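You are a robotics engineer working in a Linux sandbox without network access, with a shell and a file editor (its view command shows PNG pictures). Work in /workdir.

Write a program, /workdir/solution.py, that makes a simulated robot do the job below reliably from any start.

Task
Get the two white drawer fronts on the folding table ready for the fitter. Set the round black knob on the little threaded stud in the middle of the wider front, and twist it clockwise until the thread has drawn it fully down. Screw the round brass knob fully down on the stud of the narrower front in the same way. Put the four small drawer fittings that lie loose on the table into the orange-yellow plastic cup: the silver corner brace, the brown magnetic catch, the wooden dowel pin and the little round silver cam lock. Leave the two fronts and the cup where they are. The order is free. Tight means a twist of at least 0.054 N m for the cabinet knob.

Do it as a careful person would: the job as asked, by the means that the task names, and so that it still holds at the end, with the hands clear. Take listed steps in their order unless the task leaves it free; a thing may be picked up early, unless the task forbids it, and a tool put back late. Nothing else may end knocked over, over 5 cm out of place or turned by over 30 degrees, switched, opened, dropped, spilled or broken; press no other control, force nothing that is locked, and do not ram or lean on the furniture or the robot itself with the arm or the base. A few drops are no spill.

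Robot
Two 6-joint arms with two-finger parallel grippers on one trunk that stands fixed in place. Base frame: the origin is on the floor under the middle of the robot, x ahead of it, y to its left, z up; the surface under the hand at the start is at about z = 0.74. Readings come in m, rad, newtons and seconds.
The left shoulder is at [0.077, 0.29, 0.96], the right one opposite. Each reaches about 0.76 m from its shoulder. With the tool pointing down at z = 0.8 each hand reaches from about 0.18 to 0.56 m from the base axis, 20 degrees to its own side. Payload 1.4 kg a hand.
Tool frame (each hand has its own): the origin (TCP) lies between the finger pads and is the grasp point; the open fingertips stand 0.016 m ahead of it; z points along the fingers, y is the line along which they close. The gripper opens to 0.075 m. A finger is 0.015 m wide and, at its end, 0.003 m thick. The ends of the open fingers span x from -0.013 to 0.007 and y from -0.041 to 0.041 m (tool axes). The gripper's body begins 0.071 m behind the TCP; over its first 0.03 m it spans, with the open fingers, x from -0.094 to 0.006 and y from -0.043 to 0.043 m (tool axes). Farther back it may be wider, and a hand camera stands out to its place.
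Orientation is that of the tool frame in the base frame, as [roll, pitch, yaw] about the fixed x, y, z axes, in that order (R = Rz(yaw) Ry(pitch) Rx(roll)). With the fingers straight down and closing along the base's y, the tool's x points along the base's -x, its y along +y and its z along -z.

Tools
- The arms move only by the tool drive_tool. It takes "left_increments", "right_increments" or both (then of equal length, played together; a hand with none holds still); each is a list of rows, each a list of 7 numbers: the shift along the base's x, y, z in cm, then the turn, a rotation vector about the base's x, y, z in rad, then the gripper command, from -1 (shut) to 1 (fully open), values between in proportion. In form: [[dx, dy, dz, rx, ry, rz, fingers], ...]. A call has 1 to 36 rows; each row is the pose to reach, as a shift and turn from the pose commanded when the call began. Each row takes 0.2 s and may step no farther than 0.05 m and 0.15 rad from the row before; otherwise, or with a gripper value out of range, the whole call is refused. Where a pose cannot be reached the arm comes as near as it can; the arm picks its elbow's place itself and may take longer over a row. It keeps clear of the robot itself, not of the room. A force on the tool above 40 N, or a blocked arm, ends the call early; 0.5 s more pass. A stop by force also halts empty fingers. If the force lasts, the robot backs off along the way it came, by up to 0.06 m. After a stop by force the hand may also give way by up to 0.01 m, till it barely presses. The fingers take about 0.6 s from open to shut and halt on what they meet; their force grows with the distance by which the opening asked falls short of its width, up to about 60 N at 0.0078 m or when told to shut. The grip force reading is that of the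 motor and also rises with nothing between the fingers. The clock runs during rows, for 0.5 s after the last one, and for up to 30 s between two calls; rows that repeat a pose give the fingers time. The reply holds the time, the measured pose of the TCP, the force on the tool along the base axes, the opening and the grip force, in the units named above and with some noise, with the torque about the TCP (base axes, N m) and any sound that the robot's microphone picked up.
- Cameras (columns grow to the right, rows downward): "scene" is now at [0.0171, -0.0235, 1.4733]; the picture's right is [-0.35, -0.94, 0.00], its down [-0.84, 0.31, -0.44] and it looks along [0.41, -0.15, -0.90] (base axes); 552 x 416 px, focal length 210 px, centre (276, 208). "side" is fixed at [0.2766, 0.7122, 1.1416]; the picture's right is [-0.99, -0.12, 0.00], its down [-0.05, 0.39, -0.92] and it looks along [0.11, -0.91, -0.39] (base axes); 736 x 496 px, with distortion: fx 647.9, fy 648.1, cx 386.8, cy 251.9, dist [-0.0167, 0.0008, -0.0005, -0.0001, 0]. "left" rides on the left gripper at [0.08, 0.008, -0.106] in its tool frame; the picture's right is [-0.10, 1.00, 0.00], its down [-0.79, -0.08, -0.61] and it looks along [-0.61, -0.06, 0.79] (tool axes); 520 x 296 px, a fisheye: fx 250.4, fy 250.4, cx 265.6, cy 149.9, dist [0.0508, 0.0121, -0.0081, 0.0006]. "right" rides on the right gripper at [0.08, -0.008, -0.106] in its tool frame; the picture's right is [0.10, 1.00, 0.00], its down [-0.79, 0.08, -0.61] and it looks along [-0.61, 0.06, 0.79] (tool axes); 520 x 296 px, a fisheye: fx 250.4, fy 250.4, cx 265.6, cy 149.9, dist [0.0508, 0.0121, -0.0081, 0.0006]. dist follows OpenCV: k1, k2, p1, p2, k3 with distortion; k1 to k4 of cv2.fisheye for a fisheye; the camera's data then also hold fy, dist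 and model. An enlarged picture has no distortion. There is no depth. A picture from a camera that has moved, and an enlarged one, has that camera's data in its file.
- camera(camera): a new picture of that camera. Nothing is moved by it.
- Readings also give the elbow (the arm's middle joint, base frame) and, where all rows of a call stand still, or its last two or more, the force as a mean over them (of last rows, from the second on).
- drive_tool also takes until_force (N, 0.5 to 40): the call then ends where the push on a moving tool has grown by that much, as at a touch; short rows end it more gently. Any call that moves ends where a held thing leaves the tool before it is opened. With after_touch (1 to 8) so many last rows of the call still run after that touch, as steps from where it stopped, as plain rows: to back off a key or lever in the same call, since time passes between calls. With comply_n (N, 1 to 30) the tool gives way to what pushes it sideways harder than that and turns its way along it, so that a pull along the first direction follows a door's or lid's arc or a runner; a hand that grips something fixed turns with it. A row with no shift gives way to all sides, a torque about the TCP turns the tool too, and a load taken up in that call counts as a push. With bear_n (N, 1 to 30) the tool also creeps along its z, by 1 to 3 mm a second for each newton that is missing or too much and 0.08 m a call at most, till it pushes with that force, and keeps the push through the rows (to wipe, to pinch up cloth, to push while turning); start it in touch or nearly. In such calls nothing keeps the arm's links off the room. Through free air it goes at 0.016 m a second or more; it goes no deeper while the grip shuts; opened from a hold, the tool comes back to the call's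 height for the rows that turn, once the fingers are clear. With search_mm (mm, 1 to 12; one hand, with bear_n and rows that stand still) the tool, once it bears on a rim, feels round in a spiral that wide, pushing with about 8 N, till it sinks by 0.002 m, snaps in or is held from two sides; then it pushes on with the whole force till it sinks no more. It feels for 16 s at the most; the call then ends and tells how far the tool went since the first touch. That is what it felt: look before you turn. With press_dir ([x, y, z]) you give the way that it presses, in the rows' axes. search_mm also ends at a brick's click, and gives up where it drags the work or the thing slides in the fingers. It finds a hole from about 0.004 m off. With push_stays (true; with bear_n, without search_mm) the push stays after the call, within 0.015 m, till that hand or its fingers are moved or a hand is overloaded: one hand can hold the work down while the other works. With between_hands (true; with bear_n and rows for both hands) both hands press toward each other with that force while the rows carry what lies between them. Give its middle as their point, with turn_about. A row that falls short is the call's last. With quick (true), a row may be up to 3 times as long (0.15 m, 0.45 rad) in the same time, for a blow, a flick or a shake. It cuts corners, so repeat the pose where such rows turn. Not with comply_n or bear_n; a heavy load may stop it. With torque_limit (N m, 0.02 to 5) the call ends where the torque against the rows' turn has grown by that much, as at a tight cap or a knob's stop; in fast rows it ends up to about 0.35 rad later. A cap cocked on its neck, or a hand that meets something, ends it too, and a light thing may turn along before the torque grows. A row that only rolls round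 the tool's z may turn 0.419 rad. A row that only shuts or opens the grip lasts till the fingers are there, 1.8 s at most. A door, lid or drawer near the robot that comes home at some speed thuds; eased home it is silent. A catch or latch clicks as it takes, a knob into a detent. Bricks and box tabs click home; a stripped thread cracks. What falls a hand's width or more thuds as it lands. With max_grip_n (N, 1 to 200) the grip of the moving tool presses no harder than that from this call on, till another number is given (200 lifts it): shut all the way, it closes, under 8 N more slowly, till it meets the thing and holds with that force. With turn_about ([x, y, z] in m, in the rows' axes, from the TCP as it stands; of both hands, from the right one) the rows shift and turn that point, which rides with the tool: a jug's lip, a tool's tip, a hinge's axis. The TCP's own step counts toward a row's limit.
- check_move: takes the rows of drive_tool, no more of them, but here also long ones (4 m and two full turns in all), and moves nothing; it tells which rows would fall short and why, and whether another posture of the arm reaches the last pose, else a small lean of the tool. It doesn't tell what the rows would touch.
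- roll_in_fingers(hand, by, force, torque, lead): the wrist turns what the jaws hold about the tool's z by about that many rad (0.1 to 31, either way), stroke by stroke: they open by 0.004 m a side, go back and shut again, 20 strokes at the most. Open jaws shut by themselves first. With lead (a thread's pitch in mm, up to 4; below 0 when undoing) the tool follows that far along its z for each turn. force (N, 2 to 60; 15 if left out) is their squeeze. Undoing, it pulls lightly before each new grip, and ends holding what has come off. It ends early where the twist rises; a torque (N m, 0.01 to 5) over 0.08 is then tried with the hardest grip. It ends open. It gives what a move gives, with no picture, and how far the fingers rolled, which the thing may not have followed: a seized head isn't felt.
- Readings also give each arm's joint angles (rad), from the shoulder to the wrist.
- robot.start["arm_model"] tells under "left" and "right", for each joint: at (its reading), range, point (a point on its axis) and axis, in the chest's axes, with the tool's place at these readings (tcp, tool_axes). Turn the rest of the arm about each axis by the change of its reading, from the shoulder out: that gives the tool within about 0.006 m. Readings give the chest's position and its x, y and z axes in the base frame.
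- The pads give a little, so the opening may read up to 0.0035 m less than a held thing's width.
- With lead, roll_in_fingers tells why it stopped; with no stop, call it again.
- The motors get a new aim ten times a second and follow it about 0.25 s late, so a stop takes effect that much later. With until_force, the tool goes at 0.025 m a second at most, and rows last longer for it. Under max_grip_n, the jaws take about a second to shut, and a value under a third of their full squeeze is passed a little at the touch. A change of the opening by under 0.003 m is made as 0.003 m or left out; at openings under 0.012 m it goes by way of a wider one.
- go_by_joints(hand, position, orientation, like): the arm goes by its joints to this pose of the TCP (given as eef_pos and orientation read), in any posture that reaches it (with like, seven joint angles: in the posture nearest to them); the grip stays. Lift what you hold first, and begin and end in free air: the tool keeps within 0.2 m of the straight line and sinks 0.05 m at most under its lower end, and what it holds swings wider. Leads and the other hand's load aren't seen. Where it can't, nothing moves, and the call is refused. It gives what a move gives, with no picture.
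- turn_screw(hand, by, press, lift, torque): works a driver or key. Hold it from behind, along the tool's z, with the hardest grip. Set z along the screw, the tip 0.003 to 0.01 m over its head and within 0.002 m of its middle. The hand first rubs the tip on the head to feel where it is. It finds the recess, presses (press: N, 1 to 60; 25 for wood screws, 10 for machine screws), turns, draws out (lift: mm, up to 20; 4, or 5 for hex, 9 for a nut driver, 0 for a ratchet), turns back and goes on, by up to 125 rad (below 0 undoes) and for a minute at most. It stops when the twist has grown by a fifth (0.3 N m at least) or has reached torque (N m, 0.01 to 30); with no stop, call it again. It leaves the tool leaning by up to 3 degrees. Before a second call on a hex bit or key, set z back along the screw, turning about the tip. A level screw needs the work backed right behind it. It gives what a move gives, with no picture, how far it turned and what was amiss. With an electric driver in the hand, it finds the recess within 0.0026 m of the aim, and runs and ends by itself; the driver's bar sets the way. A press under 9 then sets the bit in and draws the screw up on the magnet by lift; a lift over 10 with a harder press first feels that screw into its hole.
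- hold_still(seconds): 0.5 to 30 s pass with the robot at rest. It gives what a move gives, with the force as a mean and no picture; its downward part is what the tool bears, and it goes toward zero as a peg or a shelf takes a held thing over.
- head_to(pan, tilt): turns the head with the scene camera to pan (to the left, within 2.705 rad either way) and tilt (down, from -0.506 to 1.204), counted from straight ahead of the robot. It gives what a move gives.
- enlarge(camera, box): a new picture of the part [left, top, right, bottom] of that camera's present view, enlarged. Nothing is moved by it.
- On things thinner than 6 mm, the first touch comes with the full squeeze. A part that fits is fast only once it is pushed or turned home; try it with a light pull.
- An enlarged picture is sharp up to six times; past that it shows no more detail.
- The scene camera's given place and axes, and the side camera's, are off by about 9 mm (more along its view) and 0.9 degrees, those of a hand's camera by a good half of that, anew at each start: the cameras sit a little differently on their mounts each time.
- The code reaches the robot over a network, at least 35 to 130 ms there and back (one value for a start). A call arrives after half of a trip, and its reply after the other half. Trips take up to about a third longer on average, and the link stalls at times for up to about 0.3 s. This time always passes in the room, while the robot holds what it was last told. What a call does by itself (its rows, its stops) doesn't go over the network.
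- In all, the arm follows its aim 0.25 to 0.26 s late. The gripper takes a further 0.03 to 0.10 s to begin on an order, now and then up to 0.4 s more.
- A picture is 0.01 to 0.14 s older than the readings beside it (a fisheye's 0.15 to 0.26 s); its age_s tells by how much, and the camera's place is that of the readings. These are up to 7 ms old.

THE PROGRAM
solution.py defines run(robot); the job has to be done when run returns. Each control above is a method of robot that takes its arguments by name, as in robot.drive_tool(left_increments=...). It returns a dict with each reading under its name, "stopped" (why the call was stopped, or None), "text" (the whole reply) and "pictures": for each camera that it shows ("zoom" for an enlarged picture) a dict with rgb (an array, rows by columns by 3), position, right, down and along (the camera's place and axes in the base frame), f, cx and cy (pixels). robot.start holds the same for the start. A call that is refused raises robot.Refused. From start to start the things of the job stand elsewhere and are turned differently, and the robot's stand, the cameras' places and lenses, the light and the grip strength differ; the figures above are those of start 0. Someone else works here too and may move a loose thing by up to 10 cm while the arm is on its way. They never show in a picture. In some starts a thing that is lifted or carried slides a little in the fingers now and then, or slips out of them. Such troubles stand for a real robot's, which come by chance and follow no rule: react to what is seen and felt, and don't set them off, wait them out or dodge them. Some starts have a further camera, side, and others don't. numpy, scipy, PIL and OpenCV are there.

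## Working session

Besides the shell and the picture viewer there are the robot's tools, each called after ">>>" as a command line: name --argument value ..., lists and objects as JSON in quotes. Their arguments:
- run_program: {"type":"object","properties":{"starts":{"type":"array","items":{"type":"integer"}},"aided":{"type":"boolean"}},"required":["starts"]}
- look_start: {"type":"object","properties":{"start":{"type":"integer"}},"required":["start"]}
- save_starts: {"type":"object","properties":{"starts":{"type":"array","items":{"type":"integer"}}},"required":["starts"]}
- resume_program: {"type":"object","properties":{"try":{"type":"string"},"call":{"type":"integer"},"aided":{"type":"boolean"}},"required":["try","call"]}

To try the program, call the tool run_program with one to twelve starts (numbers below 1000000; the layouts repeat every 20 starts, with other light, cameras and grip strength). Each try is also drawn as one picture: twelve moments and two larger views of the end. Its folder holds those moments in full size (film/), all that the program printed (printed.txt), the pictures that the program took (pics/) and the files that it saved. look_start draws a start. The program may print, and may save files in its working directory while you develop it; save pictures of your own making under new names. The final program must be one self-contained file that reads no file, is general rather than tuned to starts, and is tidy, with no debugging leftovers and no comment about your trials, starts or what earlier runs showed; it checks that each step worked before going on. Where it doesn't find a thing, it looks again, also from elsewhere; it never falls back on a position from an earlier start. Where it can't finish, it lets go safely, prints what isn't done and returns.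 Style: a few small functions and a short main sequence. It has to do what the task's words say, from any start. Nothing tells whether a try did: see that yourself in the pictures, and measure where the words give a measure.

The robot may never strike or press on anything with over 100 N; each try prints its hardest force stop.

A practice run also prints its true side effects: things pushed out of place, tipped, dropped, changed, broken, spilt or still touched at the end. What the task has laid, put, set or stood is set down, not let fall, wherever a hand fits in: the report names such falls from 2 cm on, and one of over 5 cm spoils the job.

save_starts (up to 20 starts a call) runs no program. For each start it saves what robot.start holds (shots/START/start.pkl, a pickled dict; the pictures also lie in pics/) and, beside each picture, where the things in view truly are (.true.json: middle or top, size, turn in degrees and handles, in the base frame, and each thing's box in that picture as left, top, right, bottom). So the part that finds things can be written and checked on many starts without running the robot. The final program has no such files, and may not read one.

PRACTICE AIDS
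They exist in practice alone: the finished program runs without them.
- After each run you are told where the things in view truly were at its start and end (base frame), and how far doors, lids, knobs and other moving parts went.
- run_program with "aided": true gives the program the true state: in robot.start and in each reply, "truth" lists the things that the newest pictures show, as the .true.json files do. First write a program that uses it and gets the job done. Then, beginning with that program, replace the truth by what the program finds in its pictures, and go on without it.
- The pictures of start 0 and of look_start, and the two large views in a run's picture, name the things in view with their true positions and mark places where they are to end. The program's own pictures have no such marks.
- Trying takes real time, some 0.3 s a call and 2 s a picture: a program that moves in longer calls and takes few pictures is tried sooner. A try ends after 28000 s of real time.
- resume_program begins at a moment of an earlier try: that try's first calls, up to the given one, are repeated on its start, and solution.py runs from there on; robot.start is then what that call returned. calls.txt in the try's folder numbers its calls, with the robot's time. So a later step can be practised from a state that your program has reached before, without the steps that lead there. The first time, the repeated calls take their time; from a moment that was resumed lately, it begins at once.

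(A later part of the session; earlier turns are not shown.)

>>> run_program --starts '[608,599,592,604,601,593]'

```text
start 608: the program ran to its end; ended at 507 s after 250 calls; force stops 0; side effects: none; picture: runs/063_start608/film.png
truly, at the start (base frame, m): deep drawer front middle [0.41, -0.16, 0.749], turned 90.0 degrees; small drawer front middle [0.4, 0.14, 0.749], turned 90.0 degrees; corner brace middle [0.54, -0.2, 0.746], turned 0.0 degrees; parts cup middle [0.56, -0.01, 0.77], turned 0.0 degrees; magnetic catch middle [0.54, -0.13, 0.746], turned 0.0 degrees; dowel pin middle [0.53, 0.11, 0.745], turned 0.0 degrees; cam lock middle [0.53, 0.18, 0.746], turned 0.0 degrees; cabinet knob middle [0.27, 0.08, 0.754], turned 0.0 degrees; cabinet knob middle [0.27, -0.1, 0.754], turned 0.0 degrees
truly, at the end (base frame, m): deep drawer front middle [0.41, -0.16, 0.749], turned 90.0 degrees; small drawer front middle [0.4, 0.14, 0.749], turned 90.0 degrees; corner brace middle [0.574, 0.012, 0.766], turned 123.0 degrees; parts cup middle [0.562, -0.009, 0.77], turned 1.0 degrees; magnetic catch middle [0.579, 0.001, 0.757], turned 117.0 degrees; dowel pin middle [0.586, -0.023, 0.749], turned -123.0 degrees; cam lock middle [0.569, -0.015, 0.75], turned -40.0 degrees; sash brush middle [0.491, -0.7, 0.748], turned 0.0 degrees; cabinet knob middle [0.27, -0.1, 0.754], turned 0.0 degrees; claw hammer middle [0.62, -0.416, 0.754], turned 12.0 degrees
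truly, parts that move: heat pump remote power button slides from 0 (shut) to 3 (open) mm: -0 at the start, -0 to -0 on the way, -0 at the end; heat pump remote warmer button slides from 0 (shut) to 3 (open) mm: -0 at the start, -0 to -0 on the way, -0 at the end; heat pump remote cooler button slides from 0 (shut) to 3 (open) mm: -0 at the start, -0 to -0 on the way, -0 at the end; left nail slides from 0 (shut) to 26 (open) mm: 0 at the start, 0 to 0 on the way, 0 at the end
cam lock: the cam lock is not where it was
Done.

start 599: the program ran to its end; ended at 405 s after 216 calls; force stops 0; side effects: none; picture: runs/063_start599/film.png
truly, at the start (base frame, m): deep drawer front middle [0.36, -0.26, 0.749], turned 90.0 degrees; small drawer front middle [0.35, 0.04, 0.749], turned 90.0 degrees; corner brace middle [0.49, -0.3, 0.746], turned 0.0 degrees; parts cup middle [0.51, -0.11, 0.77], turned 0.0 degrees; magnetic catch middle [0.49, -0.23, 0.746], turned 0.0 degrees; dowel pin middle [0.48, 0.01, 0.745], turned 0.0 degrees; cam lock middle [0.48, 0.08, 0.746], turned 0.0 degrees; cabinet knob middle [0.22, -0.02, 0.754], turned 0.0 degrees; cabinet knob middle [0.22, -0.2, 0.754], turned 0.0 degrees
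truly, at the end (base frame, m): deep drawer front middle [0.36, -0.26, 0.749], turned 90.0 degrees; small drawer front middle [0.35, 0.04, 0.749], turned 90.0 degrees; corner brace middle [0.483, -0.106, 0.752], turned 113.0 degrees; parts cup middle [0.503, -0.107, 0.77], turned -4.0 degrees; magnetic catch middle [0.505, -0.103, 0.752], turned -56.0 degrees; dowel pin middle [0.522, -0.126, 0.749], turned 47.0 degrees; cam lock middle [0.499, -0.136, 0.751], turned -114.0 degrees; cabinet knob middle [0.22, -0.2, 0.754], turned 0.0 degrees; claw hammer middle [0.57, -0.516, 0.754], turned 12.0 degrees
truly, parts that move: heat pump remote power button slides from 0 (shut) to 3 (open) mm: -0 at the start, -0 to -0 on the way, -0 at the end; heat pump remote warmer button slides from 0 (shut) to 3 (open) mm: -0 at the start, -0 to -0 on the way, -0 at the end
Done.

start 592: the program ran to its end; ended at 970 s after 485 calls; force stops 0; side effects: magnetic catch was let fall 3 cm into its place; picture: runs/063_start592/film.png
truly, at the start (base frame, m): deep drawer front middle [0.51, -0.11, 0.749], turned 90.0 degrees; small drawer front middle [0.5, 0.19, 0.749], turned 90.0 degrees; corner brace middle [0.64, -0.15, 0.746], turned 0.0 degrees; parts cup middle [0.66, 0.04, 0.77], turned 0.0 degrees; magnetic catch middle [0.64, -0.08, 0.746], turned 0.0 degrees; dowel pin middle [0.63, 0.16, 0.745], turned 0.0 degrees; cam lock middle [0.63, 0.23, 0.746], turned 0.0 degrees; cabinet knob middle [0.37, 0.13, 0.754], turned 0.0 degrees; cabinet knob middle [0.37, -0.05, 0.754], turned 0.0 degrees
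truly, at the end (base frame, m): deep drawer front middle [0.51, -0.11, 0.749], turned 90.0 degrees; small drawer front middle [0.5, 0.19, 0.749], turned 90.0 degrees; corner brace middle [0.675, 0.039, 0.754], turned 52.0 degrees; parts cup middle [0.66, 0.04, 0.77], turned 0.0 degrees; magnetic catch middle [0.66, 0.053, 0.75], turned 44.0 degrees; dowel pin middle [0.657, 0.016, 0.748], turned -16.0 degrees; cam lock middle [0.686, 0.025, 0.75], turned 151.0 degrees; cabinet knob middle [0.37, 0.13, 0.754], turned 0.0 degrees
truly, parts that move: middle nail slides from 0 (shut) to 26 (open) mm: 0 at the start, 0 to 0 on the way, 0 at the end; heat pump remote power button slides from 0 (shut) to 3 (open) mm: -0 at the start, -0 to -0 on the way, -0 at the end; heat pump remote warmer button slides from 0 (shut) to 3 (open) mm: -0 at the start, -0 to -0 on the way, -0 at the end; heat pump remote cooler button slides from 0 (shut) to 3 (open) mm: -0 at the start, -0 to -0 on the way, -0 at the end; left nail slides from 0 (shut) to 26 (open) mm: 0 at the start, 0 to 0 on the way, 0 at the end
dowel: it is not in the fingers
dowel: it is not in the fingers
catch: it is not in the fingers
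brace: it is not in the fingers
brace: it is not in the fingers
Done.

start 604: the program ran to its end; ended at 747 s after 389 calls; force stops 0; side effects: cam lock was let fall 3 cm into its place; picture: runs/063_start604/film.png
truly, at the start (base frame, m): deep drawer front middle [0.46, -0.26, 0.749], turned 90.0 degrees; small drawer front middle [0.45, 0.04, 0.749], turned 90.0 degrees; corner brace middle [0.59, -0.3, 0.746], turned 0.0 degrees; parts cup middle [0.61, -0.11, 0.77], turned 0.0 degrees; magnetic catch middle [0.59, -0.23, 0.746], turned 0.0 degrees; dowel pin middle [0.58, 0.01, 0.745], turned 0.0 degrees; cam lock middle [0.58, 0.08, 0.746], turned 0.0 degrees; cabinet knob middle [0.32, -0.2, 0.754], turned 0.0 degrees; cabinet knob middle [0.32, -0.02, 0.754], turned 0.0 degrees
truly, at the end (base frame, m): deep drawer front middle [0.46, -0.26, 0.749], turned 90.0 degrees; small drawer front middle [0.45, 0.04, 0.749], turned 90.0 degrees; corner brace middle [0.621, -0.102, 0.765], turned -66.0 degrees; parts cup middle [0.614, -0.111, 0.77], turned 2.0 degrees; magnetic catch middle [0.629, -0.094, 0.752], turned -41.0 degrees; dowel pin middle [0.6, -0.12, 0.748], turned -2.0 degrees; cam lock middle [0.63, -0.118, 0.75], turned -20.0 degrees; cabinet knob middle [0.32, -0.2, 0.754], turned 0.0 degrees
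truly, parts that move: heat pump remote power button slides from 0 (shut) to 3 (open) mm: -0 at the start, -0 to -0 on the way, -0 at the end; heat pump remote warmer button slides from 0 (shut) to 3 (open) mm: -0 at the start, -0 to -0 on the way, -0 at the end; middle nail slides from 0 (shut) to 26 (open) mm: 0 at the start, 0 to 0 on the way, 0 at the end; left nail slides from 0 (shut) to 26 (open) mm: 0 at the start, 0 to 0 on the way, 0 at the end
dowel: it is not in the fingers
dowel: it is not in the fingers
dowel: it is not in the fingers
Done.

start 601: the program ran to its end; ended at 424 s after 220 calls; force stops 0; side effects: none; picture: runs/063_start601/film.png
truly, at the start (base frame, m): deep drawer front middle [0.46, -0.11, 0.749], turned 90.0 degrees; small drawer front middle [0.45, 0.19, 0.749], turned 90.0 degrees; corner brace middle [0.59, -0.15, 0.746], turned 0.0 degrees; parts cup middle [0.61, 0.04, 0.77], turned 0.0 degrees; magnetic catch middle [0.59, -0.08, 0.746], turned 0.0 degrees; dowel pin middle [0.58, 0.16, 0.745], turned 0.0 degrees; cam lock middle [0.58, 0.23, 0.746], turned 0.0 degrees; cabinet knob middle [0.32, -0.05, 0.754], turned 0.0 degrees; cabinet knob middle [0.32, 0.13, 0.754], turned 0.0 degrees
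truly, at the end (base frame, m): deep drawer front middle [0.46, -0.11, 0.749], turned 90.0 degrees; small drawer front middle [0.45, 0.19, 0.749], turned 90.0 degrees; corner brace middle [0.621, 0.046, 0.75], turned 75.0 degrees; parts cup middle [0.611, 0.04, 0.77], turned 0.0 degrees; magnetic catch middle [0.6, 0.036, 0.757], turned -92.0 degrees; dowel pin middle [0.635, 0.028, 0.749], turned -117.0 degrees; cam lock middle [0.604, 0.06, 0.75], turned 116.0 degrees; cabinet knob middle [0.32, 0.13, 0.754], turned 0.0 degrees; sash brush middle [0.541, -0.65, 0.748], turned 0.0 degrees
truly, parts that move: heat pump remote power button slides from 0 (shut) to 3 (open) mm: -0 at the start, -0 to -0 on the way, -0 at the end; heat pump remote warmer button slides from 0 (shut) to 3 (open) mm: -0 at the start, -0 to -0 on the way, -0 at the end; left nail slides from 0 (shut) to 26 (open) mm: 0 at the start, 0 to 0 on the way, 0 at the end
Done.

start 593: the program ran to its end; ended at 887 s after 427 calls; force stops 0; side effects: dowel pin was let fall 4 cm into its place; picture: runs/063_start593/film.png
truly, at the start (base frame, m): deep drawer front middle [0.46, -0.21, 0.749], turned 90.0 degrees; small drawer front middle [0.45, 0.09, 0.749], turned 90.0 degrees; corner brace middle [0.59, -0.25, 0.746], turned 0.0 degrees; parts cup middle [0.61, -0.06, 0.77], turned 0.0 degrees; magnetic catch middle [0.59, -0.18, 0.746], turned 0.0 degrees; dowel pin middle [0.58, 0.06, 0.745], turned 0.0 degrees; cam lock middle [0.58, 0.13, 0.746], turned 0.0 degrees; cabinet knob middle [0.32, 0.03, 0.754], turned 0.0 degrees; cabinet knob middle [0.32, -0.15, 0.754], turned 0.0 degrees
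truly, at the end (base frame, m): deep drawer front middle [0.46, -0.21, 0.749], turned 90.0 degrees; small drawer front middle [0.45, 0.09, 0.749], turned 90.0 degrees; corner brace middle [0.638, -0.053, 0.766], turned 109.0 degrees; parts cup middle [0.612, -0.061, 0.77], turned 0.0 degrees; magnetic catch middle [0.632, -0.049, 0.752], turned 123.0 degrees; dowel pin middle [0.616, -0.062, 0.748], turned -60.0 degrees; cam lock middle [0.609, -0.076, 0.75], turned 60.0 degrees; cabinet knob middle [0.32, -0.15, 0.754], turned 0.0 degrees
truly, parts that move: heat pump remote power button slides from 0 (shut) to 3 (open) mm: -0 at the start, -0 to -0 on the way, -0 at the end; heat pump remote warmer button slides from 0 (shut) to 3 (open) mm: -0 at the start, -0 to -0 on the way, -0 at the end; heat pump remote cooler button slides from 0 (shut) to 3 (open) mm: -0 at the start, -0 to -0 on the way, -0 at the end; left nail slides from 0 (shut) to 26 (open) mm: 0 at the start, 0 to 0 on the way, 0 at the end
dowel: the front's edges are not where they were
dowel: it is not in the fingers
cam lock: the front is not where it was
dowel: it is not in the fingers
dowel: the front is not where it was
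dowel: the front is not where it was
Done.
```

```bash
cd /workdir && cp /tmp/final_e.py solution.py; for d in $(ls -d runs/* | tail -6); do echo $d; grep -E "^  grasp|release|TROUBLE|eased" -B0 $d/dev.txt | grep -v eased | cut -c1-150; grep -B2 eased $d/dev.txt | grep "in cup" | sed -E 's/ #.*//' | tr '\n' ' '; echo; done
```

```text
runs/063_start592
  grasp left [626.5 172.2 767.6] z [19.6 -0. ] y [-53.8   0.  -19.6] 66.0 tilt 0.0 
--
TROUBLE dowel it is not in the fingers 43
--
  grasp left [653.7 177.7 768.4] z [ 17.6 -28.3] y [53.8  1.1 19.6] 66.0 tilt 0.0 slanted
--
TROUBLE dowel it is not in the fingers 92
--
  grasp left [623.4 243.6 756.9] z [28.5 -2.9] y [ 5.7 57.   0. ] 41.0 tilt 0.0 
--
  release lean 52.0 low 23.0 cup [662.4  50.5 745.3] [660.3  53.7 740. ] room 6.4
--
--
  grasp right [637.6 -69.3 767.7] z [17.8 16.2] y [53.7  4.1 19.6] 58.0 tilt 0.0 slanted
--
TROUBLE catch it is not in the fingers 200
--
  grasp right [659.9 -63.2 763.5] z [34.2 20.3] y [-7.9 53.2 19.6] 42.0 tilt 0.0 
--
  release lean 56.0 low 23.0 cup [663.7  51.2 747.7] [662.8  54.  740. ] room 7.3
--
--
  grasp right [ 639.4 -136.1  765.5] z [19.6  0.4] y [53.8  1.1 19.6] 54.0 tilt 0.0 
--
TROUBLE brace it is not in the fingers 289
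--
  grasp right [ 658.4 -145.   766.3] z [17.  28.6] y [-53.8   0.  -19.6] 54.0 tilt 0.0 slanted
--
TROUBLE brace it is not in the fingers 337
--
  grasp left [668.  174.8 759.9] z [37.3 -6.1] y [ -3.9  56.  -11.4] 35.5 tilt 0.0 
--
  release lean 48.0 low 17.0 cup [663.5  50.6 745.4] [662.7  54.1 740. ] room 7.4
--
--
  grasp right [ 665.6 -136.7  756.1] z [35.5  9.9] y [-15.4  55.2   0. ] 42.0 tilt 0.0 
--
  release lean 56.0 low 34.0 cup [666.2  54.9 744.5] [662.7  54.1 740. ] room 4.1
--
  in cup [-0.  -0.4  0.9] ahead -1.7   in cup [-0.  -1.  -0.8] ahead 0.3   in cup [-1.2 -0.6 -1.8] ahead -1.4   in cup [ 0.2 -1.2  1.1] ahead -2.5 
runs/063_start593
TROUBLE dowel the front's edges are not where they were 29
--
  grasp left [572.5  68.2 767.6] z [19.6 -0. ] y [-53.8   0.  -19.6] 66.0 tilt 0.0 
--
TROUBLE dowel it is not in the fingers 76
--
TROUBLE cam lock the front is not where it was 105
--
  grasp left [574.1 144.  757. ] z [23.2 -7. ] y [16.6 54.8  0. ] 41.0 tilt 0.0 
--
  release lean 52.0 low 23.0 cup [610.2 -50.1 744. ] [608.  -50.3 740. ] room 8.8
--
--
  grasp right [ 596.  -172.   763.3] z [11.4  0. ] y [56.2  0.  11.4] 70.0 tilt 0.0 
--
  release lean 36.0 low 17.0 cup [608.7 -48.4 745.1] [608.  -50.3 740. ] room 7.0
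--
--
  grasp right [ 586.4 -238.8  761.7] z [11.4  0.2] y [56.1  1.2 11.4] 54.0 tilt 0.0 
--
  release lean 36.0 low 17.0 cup [609.3 -49.5 744. ] [608.  -50.3 740. ] room 7.0
--
--
  grasp left [605.7  67.4 768.7] z [ 19.1 -10.4] y [-53.8   1.1 -19.6] 66.0 tilt 0.0 
--
TROUBLE dowel it is not in the fingers 289
--
TROUBLE dowel the front is not where it was 318
--
TROUBLE dowel the front is not where it was 346
--
  grasp left [631.1  61.2 759.9] z [ 36.  -11.8] y [  4.7  56.  -11.4] 35.5 tilt 0.0 
--
  release lean 52.0 low 23.0 cup [609.  -55.5 743.7] [606.1 -53.9 740. ] room 9.3
--
  in cup [-0.2  0.5 -1.7] ahead -2.7   in cup [0.4 0.5 1.5] ahead 2.3   in cup [1.6 1.3 2.4] ahead 4.8   in cup [ 6.6 -5.2 13.2] ahead 15.8 
runs/063_start599
  grasp left [488.8   7.3 757. ] z [  0.  -14.8] y [57.3  0.   0. ] 66.0 tilt 0.0 
--
  release lean 40.0 low 23.0 cup [ 519.6 -117.5  741.8] [ 518.4 -116.1  740. ] room 4.8
--
--
  grasp left [486.1  74.7 756.5] z [ 4.4 -2.3] y [26.8 50.7  0. ] 41.0 tilt 0.0 
--
  release lean 36.0 low 17.0 cup [ 519.7 -118.   741.3] [ 518.4 -116.1  740. ] room 8.5
--
--
  grasp right [ 505.7 -240.6  756. ] z [0. 0.] y [-57.3  -2.    0. ] 70.0 tilt 0.0 
--
  release lean 12.0 low 17.0 cup [ 511.2 -111.4  742.5] [ 518.4 -116.1  740. ] room 7.5
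--
--
  grasp right [ 497.9 -305.5  756. ] z [0. 0.] y [57.3  1.2  0. ] 54.0 tilt 0.0 
--
  release lean 8.0 low 17.0 cup [ 511.8 -111.3  741.9] [ 518.4 -116.1  740. ] room 7.9
--
  in cup [ 0.2  0.3 -1.1] ahead -1.3   in cup [ 0.8 -0.3  0.7] ahead 2.9   in cup [1.8 0.6 6. ] ahead 8.2   in cup [0.7 0.7 3.5] ahead 5.2 
runs/063_start601
  grasp left [591.9 164.9 762.9] z [11.4  0.6] y [-56.1  -2.7 -11.4] 66.0 tilt 0.0 
--
  release lean 40.0 low 23.0 cup [626.1  43.9 742.3] [625.   45.7 740. ] room 7.4
--
--
  grasp left [590.5 237.2 757.1] z [19.5 -2.3] y [ 6.8 56.9  0. ] 41.0 tilt 0.0 
--
  release lean 36.0 low 17.0 cup [625.8  44.3 742.6] [625.   45.7 740. ] room 8.6
--
--
  grasp right [601.8 -80.9 762.6] z [ 7.9 33.2] y [-56.1  -2.4 -11.4] 58.0 tilt 0.0 
--
  release lean 48.0 low 29.0 cup [625.9  47.3 745.5] [625.   45.7 740. ] room 8.3
--
--
  grasp right [ 601.5 -142.8  761.7] z [11.4  0. ] y [56.2  0.  11.4] 54.0 tilt 0.0 
--
  release lean 48.0 low 29.0 cup [625.9  47.6 745.2] [625.   45.7 740. ] room 7.8
--
  in cup [-0.1  0.2 -1.4] ahead -2.5   in cup [ 1.2 -1.   1.3] ahead -2.5   in cup [-0.6 -0.1 -2.4] ahead -0.1   in cup [ 2.5  0.3 -0.9] ahead 4.3 
runs/063_start604
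  grasp right [585.1   8.3 768.7] z [18. 20.] y [-53.8  -1.1 -19.6] 66.0 tilt 0.0 slanted
--
TROUBLE dowel it is not in the fingers 44
--
  grasp left [617.8  22.7 768.1] z [ 14.7 -33.5] y [53.8 -2.3 19.6] 66.0 tilt 0.0 
--
TROUBLE dowel it is not in the fingers 96
--
  grasp left [585.2  87.4 757. ] z [22.4 -9.1] y [21.5 53.1  0. ] 41.0 tilt 0.0 
--
  release lean 56.0 low 34.0 cup [ 619.7 -105.4  745.9] [ 618.5 -105.4  740. ] room 8.3
--
--
  grasp right [ 598.6 -229.4  762.1] z [11.4 -0. ] y [-56.2   0.  -11.4] 58.0 tilt 0.0 
--
  release lean 32.0 low 17.0 cup [ 620.4 -105.6  744. ] [ 618.5 -105.4  740. ] room 7.4
--
--
  grasp right [ 597.5 -297.8  761.7] z [11.4 -0.2] y [-56.1   1.2 -11.4] 54.0 tilt 0.0 
--
  release lean 32.0 low 17.0 cup [ 621.2 -105.6  742.9] [ 618.5 -105.4  740. ] room 8.4
--
--
  grasp left [626.6  14.  769.3] z [ 17.6 -20.4] y [-53.8   2.3 -19.6] 66.0 tilt 0.0 slanted
--
TROUBLE dowel it is not in the fingers 282
--
  grasp right [653.9   1.5 760.3] z [37.9 12.2] y [ 4.1 53.7 19.6] 23.5 tilt 0.0 slanted
--
  release lean 28.0 low 17.0 cup [ 620.3 -111.4  743.7] [ 621.  -108.2  740. ] room 11.7
--
  in cup [ 0.5 -0.9 -2.6] ahead 1.4   in cup [5.2 2.  1.8] ahead 7.3   in cup [1.1 0.9 1.3] ahead 1.7   in cup [7.6 1.1 9.7] ahead 12.9 
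runs/063_start608
  grasp left [537.   96.4 756. ] z [0. 0.] y [-57.3   0.    0. ] 66.0 tilt 0.0 
--
  release lean 36.0 low 29.0 cup [566.5 -24.1 743.5] [564.2 -22.5 740. ] room 7.9
--
--
  grasp left [535.9 167.8 756.8] z [ 9.6 -2.7] y [15.3 55.2  0. ] 41.0 tilt 0.0 
--
TROUBLE cam lock the cam lock is not where it was 74
--
  grasp left [488.2 157.6 756. ] z [0. 0.] y [-4.6 57.1  0. ] 41.0 tilt 0.0 
--
  release lean 32.0 low 17.0 cup [566.3 -24.4 743.1] [563.9 -24.  740. ] room 8.0
--
--
  grasp right [ 542.8 -143.8  757.1] z [-0.7  9.9] y [57.2  4.   0. ] 58.0 tilt 0.0 
--
  release lean 32.0 low 17.0 cup [566.7 -22.  743.2] [563.9 -24.  740. ] room 4.8
--
--
  grasp right [ 540.1 -212.3  756. ] z [0. 0.] y [57.3  1.2  0. ] 54.0 tilt 0.0 
--
  release lean 32.0 low 17.0 cup [567.5 -21.5 742.1] [563.9 -24.  740. ] room 5.7
--
  in cup [ 0.4 -1.  -0.4] ahead -0.1   in cup [ 1.8 -2.1 -0.6] ahead 0.5   in cup [0.7 0.8 1.3] ahead 1.7   in cup [ 4.3  3.  14.2] ahead 12.2 
```

```bash
cd /workdir; cmp solution.py /tmp/final_e.py && grep -E "fronts|surprise|learn|mount|TROUBLE|^==|rest " runs/063_start593/dev.txt | cut -c1-170 | sed -n '1,46p'; echo ...; grep -n -B7 "TROUBLE dowel the front is not" runs/063_start593/dev.txt | cut -c1-170; grep -l "front" runs/0[3-5]*/printed.txt | while read f; do echo $f $(grep -c "the front" $f); done
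```

```text
fronts [(0.89, 458.5, -205.6, 740.0, 90.6), (0.86, 457.8, -206.9, 740.0, 90.6), (0.55, 469.5, 94.3, 740.0, 90.0), (0.54, 470.2, 95.3, 740.0, 90.2), (0.93, 447.1, 97.7, 74
== dowel 7 96 4.0
   surprise 1.5
   learn [-8.4  1.1 -8.4] [-1.6 -2.2  0.4] rest [-0.1  0.3 -0.3] [-0.1 -0.1 -0. ]
mount left [-2.7 -0.8  8.6]
   surprise 0.2
   learn [-3.7  4.   6. ] [-0.5 -0.3 -0.2] rest [-0.   0.1  0. ] [-0. -0. -0.]
   surprise 1.8
   learn [ 1.3  0.4 -0.8] [0.3 0.5 0.3] rest [ 0.5  0.2 -0.3] [0.1 0.2 0.2]
   surprise 1.1
   learn [-0.6 -1.9  1.5] [ 0.2  0.2 -0. ] rest [-0.2 -1.5  1.3] [ 0.2  0.2 -0. ]
   surprise 6.1
   learn [-2.6 -0.9  2.4] [ 0.3 -0.  -0.2] rest [-2.1 -0.6  1. ] [ 0.2  0.1 -0.1]
TROUBLE dowel the front's edges are not where they were 29
fronts [(0.88, 458.5, -205.6, 740.0, 90.6), (0.85, 457.8, -206.9, 740.0, 90.6), (0.54, 469.5, 94.3, 740.0, 90.0), (0.54, 470.1, 95.3, 740.0, 90.2), (0.93, 447.1, 97.7, 74
== dowel 38 237 79.1
   surprise 1.8
   learn [-11.4   6.3  -0.4] [-1.7 -2.3  0.2] rest [-0.1  0.3 -0.1] [-0.1 -0.1 -0. ]
mount left [-2.7 -0.9  8.5]
   surprise 0.0
   learn [-0.2 -0.6 -1.8] [-0.2 -0.3 -0.1] rest [-0.  0. -0.] [-0. -0. -0.]
   surprise 1.5
   learn [ 1.5  0.7 -0.8] [0.1 0.5 0.3] rest [ 0.6  0.2 -0.3] [0.1 0.2 0.2]
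   surprise 0.7
   learn [-0.4 -1.7  1. ] [ 0.2  0.2 -0.1] rest [-0.2 -1.3  0.9] [ 0.2  0.2 -0. ]
   surprise 7.7
   learn [-2.9 -1.9  2.9] [ 0.4 -0.1 -0. ] rest [-2.4 -1.3  1.3] [ 0.2  0.1 -0. ]
   surprise 7.6
   learn [-1.9  1.9  0.9] [1.  0.4 0.3] rest [-2.4  1.7  1.1] [0.7 0.4 0.3]
TROUBLE dowel it is not in the fingers 76
fronts [(0.88, 458.2, -204.5, 740.0, 90.6), (0.66, 459.6, -183.0, 740.0, 90.6), (0.51, 423.2, 94.4, 740.0, 90.0), (0.38, 515.9, -261.4, 740.0, -1.2), (0.9, 445.4, 96.5, 7
== cam lock 86 406 177.9
   surprise 0.1
   learn [-0.8 -2.1  2.1] [0.1 0.4 0.3] rest [ 0.1 -0.1  0.1] [0. 0. 0.]
   surprise 1.8
   learn [ 0.1  1.7 -2. ] [-0.3 -0.6 -0.4] rest [ 0.5  0.7 -0.2] [-0.2 -0.1 -0.2]
   surprise 2.9
   learn [ 1.9  1.4 -1.7] [-0.2  0.2  0.2] rest [ 1.   0.7 -0.9] [-0.   0.1  0.1]
   surprise 2.9
   learn [ 0.5 -4.2  4.3] [0.4 0.7 0.1] rest [ 0.8 -3.6  4.1] [0.3 0.7 0.1]
   surprise 6.0
   learn [-2.9 -1.3  1.8] [ 0.2  0.  -0.1] rest [-2.4 -1.1  1. ] [ 0.1  0.1 -0.1]
   surprise 542.7
TROUBLE cam lock the front is not where it was 105
fronts [(0.89, 461.3, -203.6, 740.0, 90.6), (0.66, 460.1, -184.1, 740.0, 91.2), (0.51, 424.4, 97.1, 740.0, 90.6), (0.41, 460.7, -303.9, 740.0, 89.4), (0.91, 446.7, 95.3, 
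== cam lock 114 536 248.1
...
222-   surprise 2.1
223-   learn [ 1.8  1.1 -1.3] [-0.   0.3  0.2] rest [ 0.9  0.5 -0.7] [0.1 0.2 0.1]
224-   surprise 2.1
225-   learn [-1.3 -2.6  0.9] [ 0.2  0.  -0.1] rest [-0.9 -2.   0.8] [ 0.1  0.1 -0.1]
226-   surprise 6.1
227-   learn [-3.4 -0.9  1. ] [ 0.1  0.1 -0.1] rest [-2.6 -0.7  0.6] [ 0.1  0.1 -0. ]
228-   surprise 464.0
229:TROUBLE dowel the front is not where it was 318
--
243-   surprise 2.6
244-   learn [ 2.   1.2 -1.3] [-0.1  0.3  0.3] rest [ 1.1  0.6 -0.6] [0.  0.2 0.2]
245-   surprise 1.1
246-   learn [-0.2 -2.1  0.7] [ 0.2  0.  -0.1] rest [-0.1 -1.7  0.6] [ 0.2  0.  -0.1]
247-   surprise 5.1
248-   learn [-3.1 -1.1  1. ] [ 0.2  0.  -0. ] rest [-2.4 -0.9  0.6] [ 0.1  0.1 -0. ]
249-   surprise 523.7
250:TROUBLE dowel the front is not where it was 346
runs/030_start430/printed.txt 0
runs/044_start541/printed.txt 1
```

```bash
cd /workdir; ls src; cat mk.sh; grep -n "def fitting_grasps" -A60 src/d_plan.py; grep -n "def calibrate" -A50 src/*.py
```

```text
a_core.py
b_arm.py
c_see.py
d_plan.py
dev_430.py
dev_data.py
dev_drop.py
dev_drop2.py
dev_ends.py
dev_ends2.py
dev_knob.py
dev_knob2.py
dev_log.py
dev_near.py
dev_peek.py
dev_resume.py
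dev_rise.py
dev_roll.py
dev_settle.py
dev_skew.py
dev_trunk.py
e_job.py
#!/bin/bash
# mk.sh [final | extra.py]
cd /workdir/src
if [ "$1" = final ]; then cat a_core.py b_arm.py c_see.py d_plan.py e_job.py | grep -v '#dev$' > ../solution.py
else cat a_core.py b_arm.py c_see.py d_plan.py dev_log.py e_job.py $1 > ../solution.py; fi
python3 -m py_compile ../solution.py && wc -l ../solution.py
134:def fitting_grasps(arm, part):
135-    """(cost, grasp) for the ways to take a fitting, with the fingertips on what it lies on."""
136-    leans = np.radians(np.arange(-30, 51, 5))
137-    for (cost, yaw, width, target), lean, roll in product(pinches(arm, part), leans, (0, -0.2, 0.2, -0.35, 0.35)):
138-        axes = leaning(yaw, lean, roll)
139-        ahead = 0.006 * np.sin(lean) - np.copysign(0.007, lean) * np.cos(lean)
140-        tcp = part.to_world(target) + turn(yaw * UP) @ [ahead, 0, 0] - axes @ TIP_CORNERS[int(lean < 0)]
141-        for room, slanted in product((0.026, 0.014), (False, True)):
142-            raised = tcp + abs(roll) * (width + room + 0.006) / 2 * UP
143-            yield (cost + max(lean, -2 * lean) + 2 * abs(roll) + 20 * (0.026 - room) + 0.6 * slanted,
144-                   Grasp(arm, part, raised, axes, width, width + room, slanted))
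145-
146-
147-def upright_grasp(arm, knob, swing, opening):
148-    return Grasp(arm, knob, knob.place + KNOB_GRIP * UP, arm.facing(knob.place, swing), KNOB_WIDTH, opening)
149-
150-
151-def screwing_grasps(arm, knob):
152-    """(cost, grasp) for the ways to take a standing knob by its head, on the tool's axis."""
153-    for swing, room in product(np.linspace(-1.8, 1.8, 13), (0.028, 0.014)):
154-        yield abs(swing) / 3 + 20 * (0.028 - room), upright_grasp(arm, knob, swing, KNOB_WIDTH + room)
155-
156-
157-def fetching_grasps(arm, knob):
158-    """(cost, grasp) for the ways to take a fallen or far knob by its head, so as to stand it up elsewhere."""
159-    origin, knob_axes = frame(knob)
160-    head = origin + 0.022 * knob_axes[:, 2]
161-    ways = product(np.arange(0, 4, 0.25), [0]) if knob.round else product((1, 3), (0, -0.3, 0.3, -0.6, 0.6))
162-    for (quarter, skew), lean, room in product(ways, np.linspace(*LEANS, 17)[1:], (0.026, 0.014)):
163-        axes = leaning(knob.yaw + quarter * np.pi / 2 + skew, lean)
164-        height = -(TIP_CORNERS @ axes[2]).min()
165-        tcp = head + axes[:, 2] * (knob.place[2] + height - head[2]) / axes[2, 2]
166-        grasp = Grasp(arm, knob, tcp, axes, KNOB_WIDTH, KNOB_WIDTH + room)
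167-        cost = 6 * abs(skew) + abs(lean) / 2 + 3 * max(lean - 0.6, 0) + 20 * (0.026 - room)
168-        yield cost + min(grasp.landings(), default=[np.inf])[0], grasp
169-
170-
171-def plan_grasp(arms, grasps, thing, goal, things, tried):
172-    """The best grasp of a thing that is to be carried to a goal; poses unlike those tried before come first."""
173-    choices = []
174-    for arm in arms:
175-        far = 2 * norm(thing.place - arm.foot) + 10 * max(norm((goal - arm.foot)[:2]) - 0.62, 0)
176-        for cost, grasp in grasps(arm, thing):
177-            stale = sum(max(0.5 - norm((grasp.axes - old.axes).ravel()), 0) for old in tried)
178-            choices.append((cost + far + stale, grasp))
179-    with suppress(Trouble):
180-        return cheapest(choices, obstacles(thing, things), HOVER, spare_reach=0.008)
181-    return cheapest(choices, obstacles(thing, things), HOVER, spare_reach=-0.002)
182-
183-
184-def plan_release(grasp, cup, fronts, filled):
185-    """The pose that brings a held fitting low into the cup, clear of its wall and beside the places filled.
186-
187-    Below the rim, the fitting and the fingers belong inside the wall and the rest of the hand outside."""
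188-    arm, held, choices = grasp.arm, grasp.held(), []
189-    hand = np.vstack([held, hand_points(grasp.width + RELEASE_ROOM)])
190-    spots = np.vstack([grid(z * UP, 0.007, (9, 9)) for z in (0.008, 0.012, 0.017, 0.023, 0.029, 0.034)])
191-    spots = spots[norm(spots[:, :2]) < 0.03]
192-    heap = 0.008 + 0.003 * len(filled)
193-    costs = 20 * abs(spots[:, 2] - heap) + 80 * np.maximum(spots[:, 2] - 0.017, 0) + 3 * norm(spots[:, :2])
194-    costs += sum(10 * np.maximum(0.018 - norm((spots - other)[:, :2]), 0) for other in filled)
src/dev_data.py:1:def calibrate(arm, front):
src/dev_data.py-2-    m=at_height(front.place,FACE); near=m+0.12*(arm.foot-m)*[1,1,0]
src/dev_data.py-3-    arm.travel(near+0.16*UP,arm.facing(m,0,0.25))
src/dev_data.py-4-    arm.learn_errors(front)
src/dev_data.py-5-    A=turn((np.round((arm.bearing(m)-front.yaw-np.pi/2)/np.pi)*np.pi+front.yaw+np.pi/2)*UP)@DOWN
src/dev_data.py-6-    arm.move(m-A@[-0.04,0,0.055],A); arm.learn_mount(); log('mount',arm.side,mm(arm.mount)); keep('tips',arm.look(NEAR_BOX),arm.robot,pose=arm.pose(),mount=arm.mount,side=arm.side)
src/dev_data.py-7-    arm.errors[:]=0; arm.doubt=Arm(arm.robot,arm.side).doubt
src/dev_data.py-8-    for p,sw,lean in ((near+0.11*UP,0.8,0),(near+0.11*UP,-0.8,0),(near+0.16*UP,0,0.45),(near+0.09*UP,0,0)):
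src/dev_data.py-9-        arm.travel(p,arm.facing(m,sw,lean)); p0,R0=arm.pose(); v=arm.learn_errors(front); p1,R1=arm.pose(); log('learn',mm(p1-p0),dg(turn_vector(R1@R0.T)),'miss',mm(p0-p)); keep('calib',v,arm.robot)
src/dev_data.py-10-def run(robot):
src/dev_data.py-11-    robot=Spy(robot); W=true_things(robot); t0=time.time()
src/dev_data.py-12-    arms=[Arm(robot,'left'),Arm(robot,'right')]
src/dev_data.py-13-    for a in arms: a.park()
src/dev_data.py-14-    robot.head_to(pan=0,tilt=1.05)
src/dev_data.py-15-    for box in ([138,104,414,312],[150,125,290,231],[265,125,405,231],[150,205,290,311],[265,205,405,311]):
src/dev_data.py-16-        keep('scene',View(robot.enlarge(camera='scene',box=box)['pictures']['zoom']),robot,W={n:(t.place,t.yaw) for n,t in W.items()})
src/dev_data.py-17-    try:
src/dev_data.py-18-      for arm,fn,names in ((arms[0],'narrow front',('dowel','cam lock','brass knob')),(arms[1],'wide front',('catch','brace','black knob'))):
src/dev_data.py-19-        calibrate(arm,W[fn])
src/dev_data.py-20-        for n in names:
src/dev_data.py-21-            if 'knob' in n: tcp=W[n].place+0.005*UP; A=arm.facing(tcp); arm.grip(0.075)
src/dev_data.py-22-            else: _,tcp,A=plan_grasp([arm],W[n],[t for k,t in W.items() if k!=n]); log(n,'lean',dg(np.arccos(-A[2,2])))
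src/dev_data.py-23-            arm.rise(); arm.travel(tcp+HOVER*UP,A); keep(n,arm.look([156,0,376,200]),robot,pose=arm.pose())
src/dev_data.py-24-            if n in ('cam lock','brace'):
src/dev_data.py-25-                c=W['cup'].place; p=at_height(c+0.06*unit(arm.foot-c),CRUISE+0.02)
src/dev_data.py-26-                _,p,A=first_in_reach([(l,arm,p,arm.facing(c,0,l)) for l in np.arange(0,0.9,0.1)],(0,)); arm.rise(); arm.travel(p,A); keep('cup',arm.look(),robot,pose=arm.pose())
src/dev_data.py-27-        arm.settle(W[n].place+0.04*UP,A); keep(n,arm.look(NEAR_BOX),robot,pose=arm.pose())
src/dev_data.py-28-        if 'side' in robot.start['pictures'] and arm.side=='left':
src/dev_data.py-29-            u=View(robot.start['pictures']['side']).pixels(W[n].place+0.015*UP); arm.rise(); keep('side',View(robot.enlarge(camera='side',box=[int(u[0]-61),int(u[1]-41),int(u[0]+61),int(u[1]+41)])['pictures']['zoom']),robot)
src/dev_data.py-30-        arm.park()
src/dev_data.py-31-    except Exception:
src/dev_data.py-32-        import traceback; log(traceback.format_exc()); print('EXC')
src/dev_data.py-33-    dump(); log('real',time.time()-t0)
--
src/e_job.py:3:def calibrate(arm, fronts):
src/e_job.py-4-    """Learn the arm's errors from views of both fronts, and the first time the camera's mount.
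src/e_job.py-5-
src/e_job.py-6-    The first views differ from one time to the next, in case something has spoilt them."""
src/e_job.py-7-    front, other = sorted(fronts, key=lambda front: norm(front.place - arm.foot))
src/e_job.py-8-    middle = at_height(front.place, FACE)
src/e_job.py-9-    short = middle + 0.14 * at_height(arm.foot - middle, 0)
src/e_job.py-10-    arm.doubt, variation = DOUBT, next(arm.variations)
src/e_job.py-11-    arm.grip(FULL_OPENING)
src/e_job.py-12-    arm.travel(short + 0.16 * UP, arm.facing(middle, 0.4 * variation, 0.25))
src/e_job.py-13-    arm.learn_errors(front, most_surprise=18)
src/e_job.py-14-    if not arm.knows_mount:
src/e_job.py-15-        across = front.yaw + np.pi / 2 + np.pi * np.round((arm.bearing(middle) - front.yaw) / np.pi - 0.5)
src/e_job.py-16-        axes = turn(across * UP) @ DOWN
src/e_job.py-17-        arm.move(middle - axes @ [-0.04, 0.03 * variation, 0.055], axes)
src/e_job.py-18-        arm.learn_mount()
src/e_job.py-19-        log('mount', arm.side, mm(arm.mount))  #dev
src/e_job.py-20-        arm.doubt = DOUBT
src/e_job.py-21-    for height, swing, lean in ((0.11, 0.8, 0), (0.11, -0.8, 0), (0.1, 0, 0), (0.16, 0, 0.45)):
src/e_job.py-22-        arm.travel(short + height * UP, arm.facing(middle, swing, lean))
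src/e_job.py-23-        arm.learn_errors(front, reach=24)
src/e_job.py-24-    arm.overlook(other.place)
src/e_job.py-25-    arm.learn_errors(other, (0.003, 0.03))
src/e_job.py-26-    arm.trusted, arm.knows_mount, arm.calibrated = arm.errors, True, True
src/e_job.py-27-
src/e_job.py-28-
src/e_job.py-29-def touch_down(arm, tcp, axes, deepest):
src/e_job.py-30-    """Sink to a pose and on till the hand is held up. Gives how far above the pose that is."""
src/e_job.py-31-    for depth in np.arange(0.001, deepest, 0.003):
src/e_job.py-32-        arm.move(tcp - depth * UP, axes, stride=0.003)
src/e_job.py-33-        height = arm.pose()[0][2] - tcp[2]
src/e_job.py-34-        state(arm, f'  down {mm(depth)} {mm(height)}')  #dev
src/e_job.py-35-        if height + depth > 0.0017:
src/e_job.py-36-            arm.bear(0.002 - height - depth)
src/e_job.py-37-            return height
src/e_job.py-38-    raise Trouble("the hand has touched nothing")
src/e_job.py-39-
src/e_job.py-40-
src/e_job.py-41-def holds(grasp):
src/e_job.py-42-    return grasp.width - 0.005 < grasp.arm.read("width") < grasp.width + 0.002
src/e_job.py-43-
src/e_job.py-44-
src/e_job.py-45-def check_held(grasp):
src/e_job.py-46-    if not holds(grasp):
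src/e_job.py-47-        raise Trouble("it is not in the fingers")
src/e_job.py-48-
src/e_job.py-49-
src/e_job.py-50-def close_on(grasp):
src/e_job.py-51-    grasp.arm.grip(0, max_grip_n=GRIP_FORCE)
src/e_job.py-52-    state(grasp.arm, '  gripped')  #dev
src/e_job.py-53-    check_held(grasp)
```

```bash
cd /workdir; ls runs/063_start593/pics | head -60; sed -n 1,60p runs/063_start593/printed.txt
```

```text
000_left.json
000_left.png
000_right.json
000_right.png
000_scene.json
000_scene.png
000_side.json
000_side.png
004_zoom.json
004_zoom.png
005_zoom.json
005_zoom.png
007_zoom.json
007_zoom.png
008_zoom.json
008_zoom.png
009_zoom.json
009_zoom.png
015_zoom.json
015_zoom.png
018_zoom.json
018_zoom.png
022_zoom.json
022_zoom.png
026_zoom.json
026_zoom.png
030_zoom.json
030_zoom.png
033_zoom.json
033_zoom.png
037_zoom.json
037_zoom.png
043_zoom.json
043_zoom.png
044_zoom.json
044_zoom.png
046_zoom.json
046_zoom.png
047_zoom.json
047_zoom.png
048_zoom.json
048_zoom.png
053_zoom.json
053_zoom.png
057_zoom.json
057_zoom.png
060_zoom.json
060_zoom.png
064_zoom.json
064_zoom.png
067_zoom.json
067_zoom.png
071_zoom.json
071_zoom.png
074_zoom.json
074_zoom.png
078_zoom.json
078_zoom.png
083_zoom.json
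083_zoom.png
dowel: the front's edges are not where they were
dowel: it is not in the fingers
cam lock: the front is not where it was
dowel: it is not in the fingers
dowel: the front is not where it was
dowel: the front is not where it was
Done.
```

```bash
cd /workdir; sed -n 1,45p runs/063_start593/calls.txt | cut -c1-200; grep -n "def learn_errors" -A62 src/b_arm.py; grep -n "def overlook" -A22 src/b_arm.py
```

```text
1 4.0 s drive_tool
2 5.1 s head_to
3 5.1 s enlarge
4 11.3 s enlarge
5 11.4 s enlarge
6 11.4 s enlarge
7 11.5 s enlarge
8 40.9 s drive_tool
9 45.4 s drive_tool
10 46.5 s hold_still
11 46.5 s enlarge
12 49.1 s drive_tool
13 50.1 s hold_still
14 50.2 s enlarge
15 52.0 s drive_tool
16 53.0 s hold_still
17 53.1 s enlarge
18 57.4 s drive_tool
19 58.5 s hold_still
20 58.5 s enlarge
21 61.5 s drive_tool
22 62.5 s hold_still
23 62.6 s enlarge
24 65.0 s drive_tool
25 66.0 s hold_still
26 66.0 s enlarge
27 69.0 s drive_tool
28 70.2 s hold_still
29 70.2 s enlarge
30 71.6 s drive_tool
31 78.0 s drive_tool
32 79.1 s drive_tool
33 80.2 s head_to
34 80.2 s enlarge
35 86.0 s enlarge
36 86.0 s enlarge
37 86.1 s enlarge
38 86.1 s enlarge
39 111.5 s drive_tool
40 116.1 s drive_tool
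41 117.2 s hold_still
42 117.2 s enlarge
43 119.8 s drive_tool
44 120.8 s hold_still
45 120.9 s enlarge
205:    def learn_errors(self, front, front_play=(0.001, 0.004), reach=36, most_surprise=100):
206-        """Look at a front and update the errors by it (a Kalman step). Gives the front as seen."""
207-        view = self.look()
208-        keep('calib', view, self.robot, q=self.read('joint angles'), front=(front.name, front.place, front.yaw))  #dev
209-        twist, noise, (front,) = fit_fronts(view, [front], (0.03, 0.08), front_play, reach)
210-        effect = self.errors_at(view.place, camera=True)
211-        play = 0.003 ** 2 * effect[:, :7] @ effect[:, :7].T + np.diag(np.repeat([0.0004, 0.002], 3) ** 2)
212-        weights = np.linalg.inv(effect @ self.doubt @ effect.T + noise + play)
213-        log('   surprise', round(twist @ weights @ twist, 1))  #dev
214-        if twist @ weights @ twist > most_surprise:
215-            raise Trouble("the front is not where it was")
216-        gain = self.doubt @ effect.T @ weights
217-        self.errors = self.errors + gain @ twist
218-        self.doubt = self.doubt - gain @ effect @ self.doubt
219-        rest = twist - effect @ gain @ twist
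220-        log('   learn', mm(twist[:3]), dg(twist[3:]), 'rest', mm(rest[:3]), dg(rest[3:]))  #dev
221-        return Thing(front.name, view.place + (front.place - view.place - rest[:3]) @ turn(rest[3:]),
222-                     front.yaw - rest[5])
223-
224-    def bearing(self, point):
225-        return np.arctan2(point[1] - self.foot[1], point[0] - self.foot[0])
226-
227-    def facing(self, point, swing=0.0, lean=0.0):
228-        """Tool axes at a point: the fingers lean away from the shoulder and are swung about themselves."""
229-        return turn(self.bearing(point) * UP) @ turn([0, -lean, 0]) @ turn(swing * UP) @ DOWN
230-
231-    def above(self, tcp, axes):
232-        """The place over a pose, or as near as the arm gets with ease, where the hand is clear of all on the table."""
233-        places = [at_height(tcp + share * (self.foot - tcp), CRUISE) for share in (0, 0.03, 0.06, 0.1)]
234-        return next((place for place in places if self.reaches(place, axes, spare=1)), places[-1])
235-
236-    def overlook(self, point, z=TABLE + 0.17):
237-        """Go to where the hand camera overlooks the table round a point."""
238-        towards = at_height(point - self.foot, 0)
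239-        distance = norm(towards)
240-        tcp = at_height(self.foot + unit(towards) * np.clip(0.86 * distance, 0.25, 0.5), z)
241-        self.travel(tcp, self.facing(point, 0, np.clip(1.7 * (distance - 0.3), 0, 0.6)))
242-
243-    def rise(self):
244-        tcp, axes = self.pose()
245-        if tcp[2] < CRUISE - 0.01:
246-            self.move(self.above(tcp, axes), axes)
247-
248-    def park(self):
249-        """Go up and aside, out of the head camera's view of the table."""
250-        rest = at_height(self.foot + [0.19, 0.17 * np.sign(self.foot[1]), 0], TABLE + 0.23)
251-        if norm(self.pose()[0] - rest) > 0.03:
252-            try:
253-                self.rise()
254-            except Trouble:
255-                self.bear(-0.06)
256-            self.travel(rest, DOWN)
257-
258-
236:    def overlook(self, point, z=TABLE + 0.17):
237-        """Go to where the hand camera overlooks the table round a point."""
238-        towards = at_height(point - self.foot, 0)
239-        distance = norm(towards)
240-        tcp = at_height(self.foot + unit(towards) * np.clip(0.86 * distance, 0.25, 0.5), z)
241-        self.travel(tcp, self.facing(point, 0, np.clip(1.7 * (distance - 0.3), 0, 0.6)))
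242-
243-    def rise(self):
244-        tcp, axes = self.pose()
245-        if tcp[2] < CRUISE - 0.01:
246-            self.move(self.above(tcp, axes), axes)
247-
248-    def park(self):
249-        """Go up and aside, out of the head camera's view of the table."""
250-        rest = at_height(self.foot + [0.19, 0.17 * np.sign(self.foot[1]), 0], TABLE + 0.23)
251-        if norm(self.pose()[0] - rest) > 0.03:
252-            try:
253-                self.rise()
254-            except Trouble:
255-                self.bear(-0.06)
256-            self.travel(rest, DOWN)
257-
258-
```

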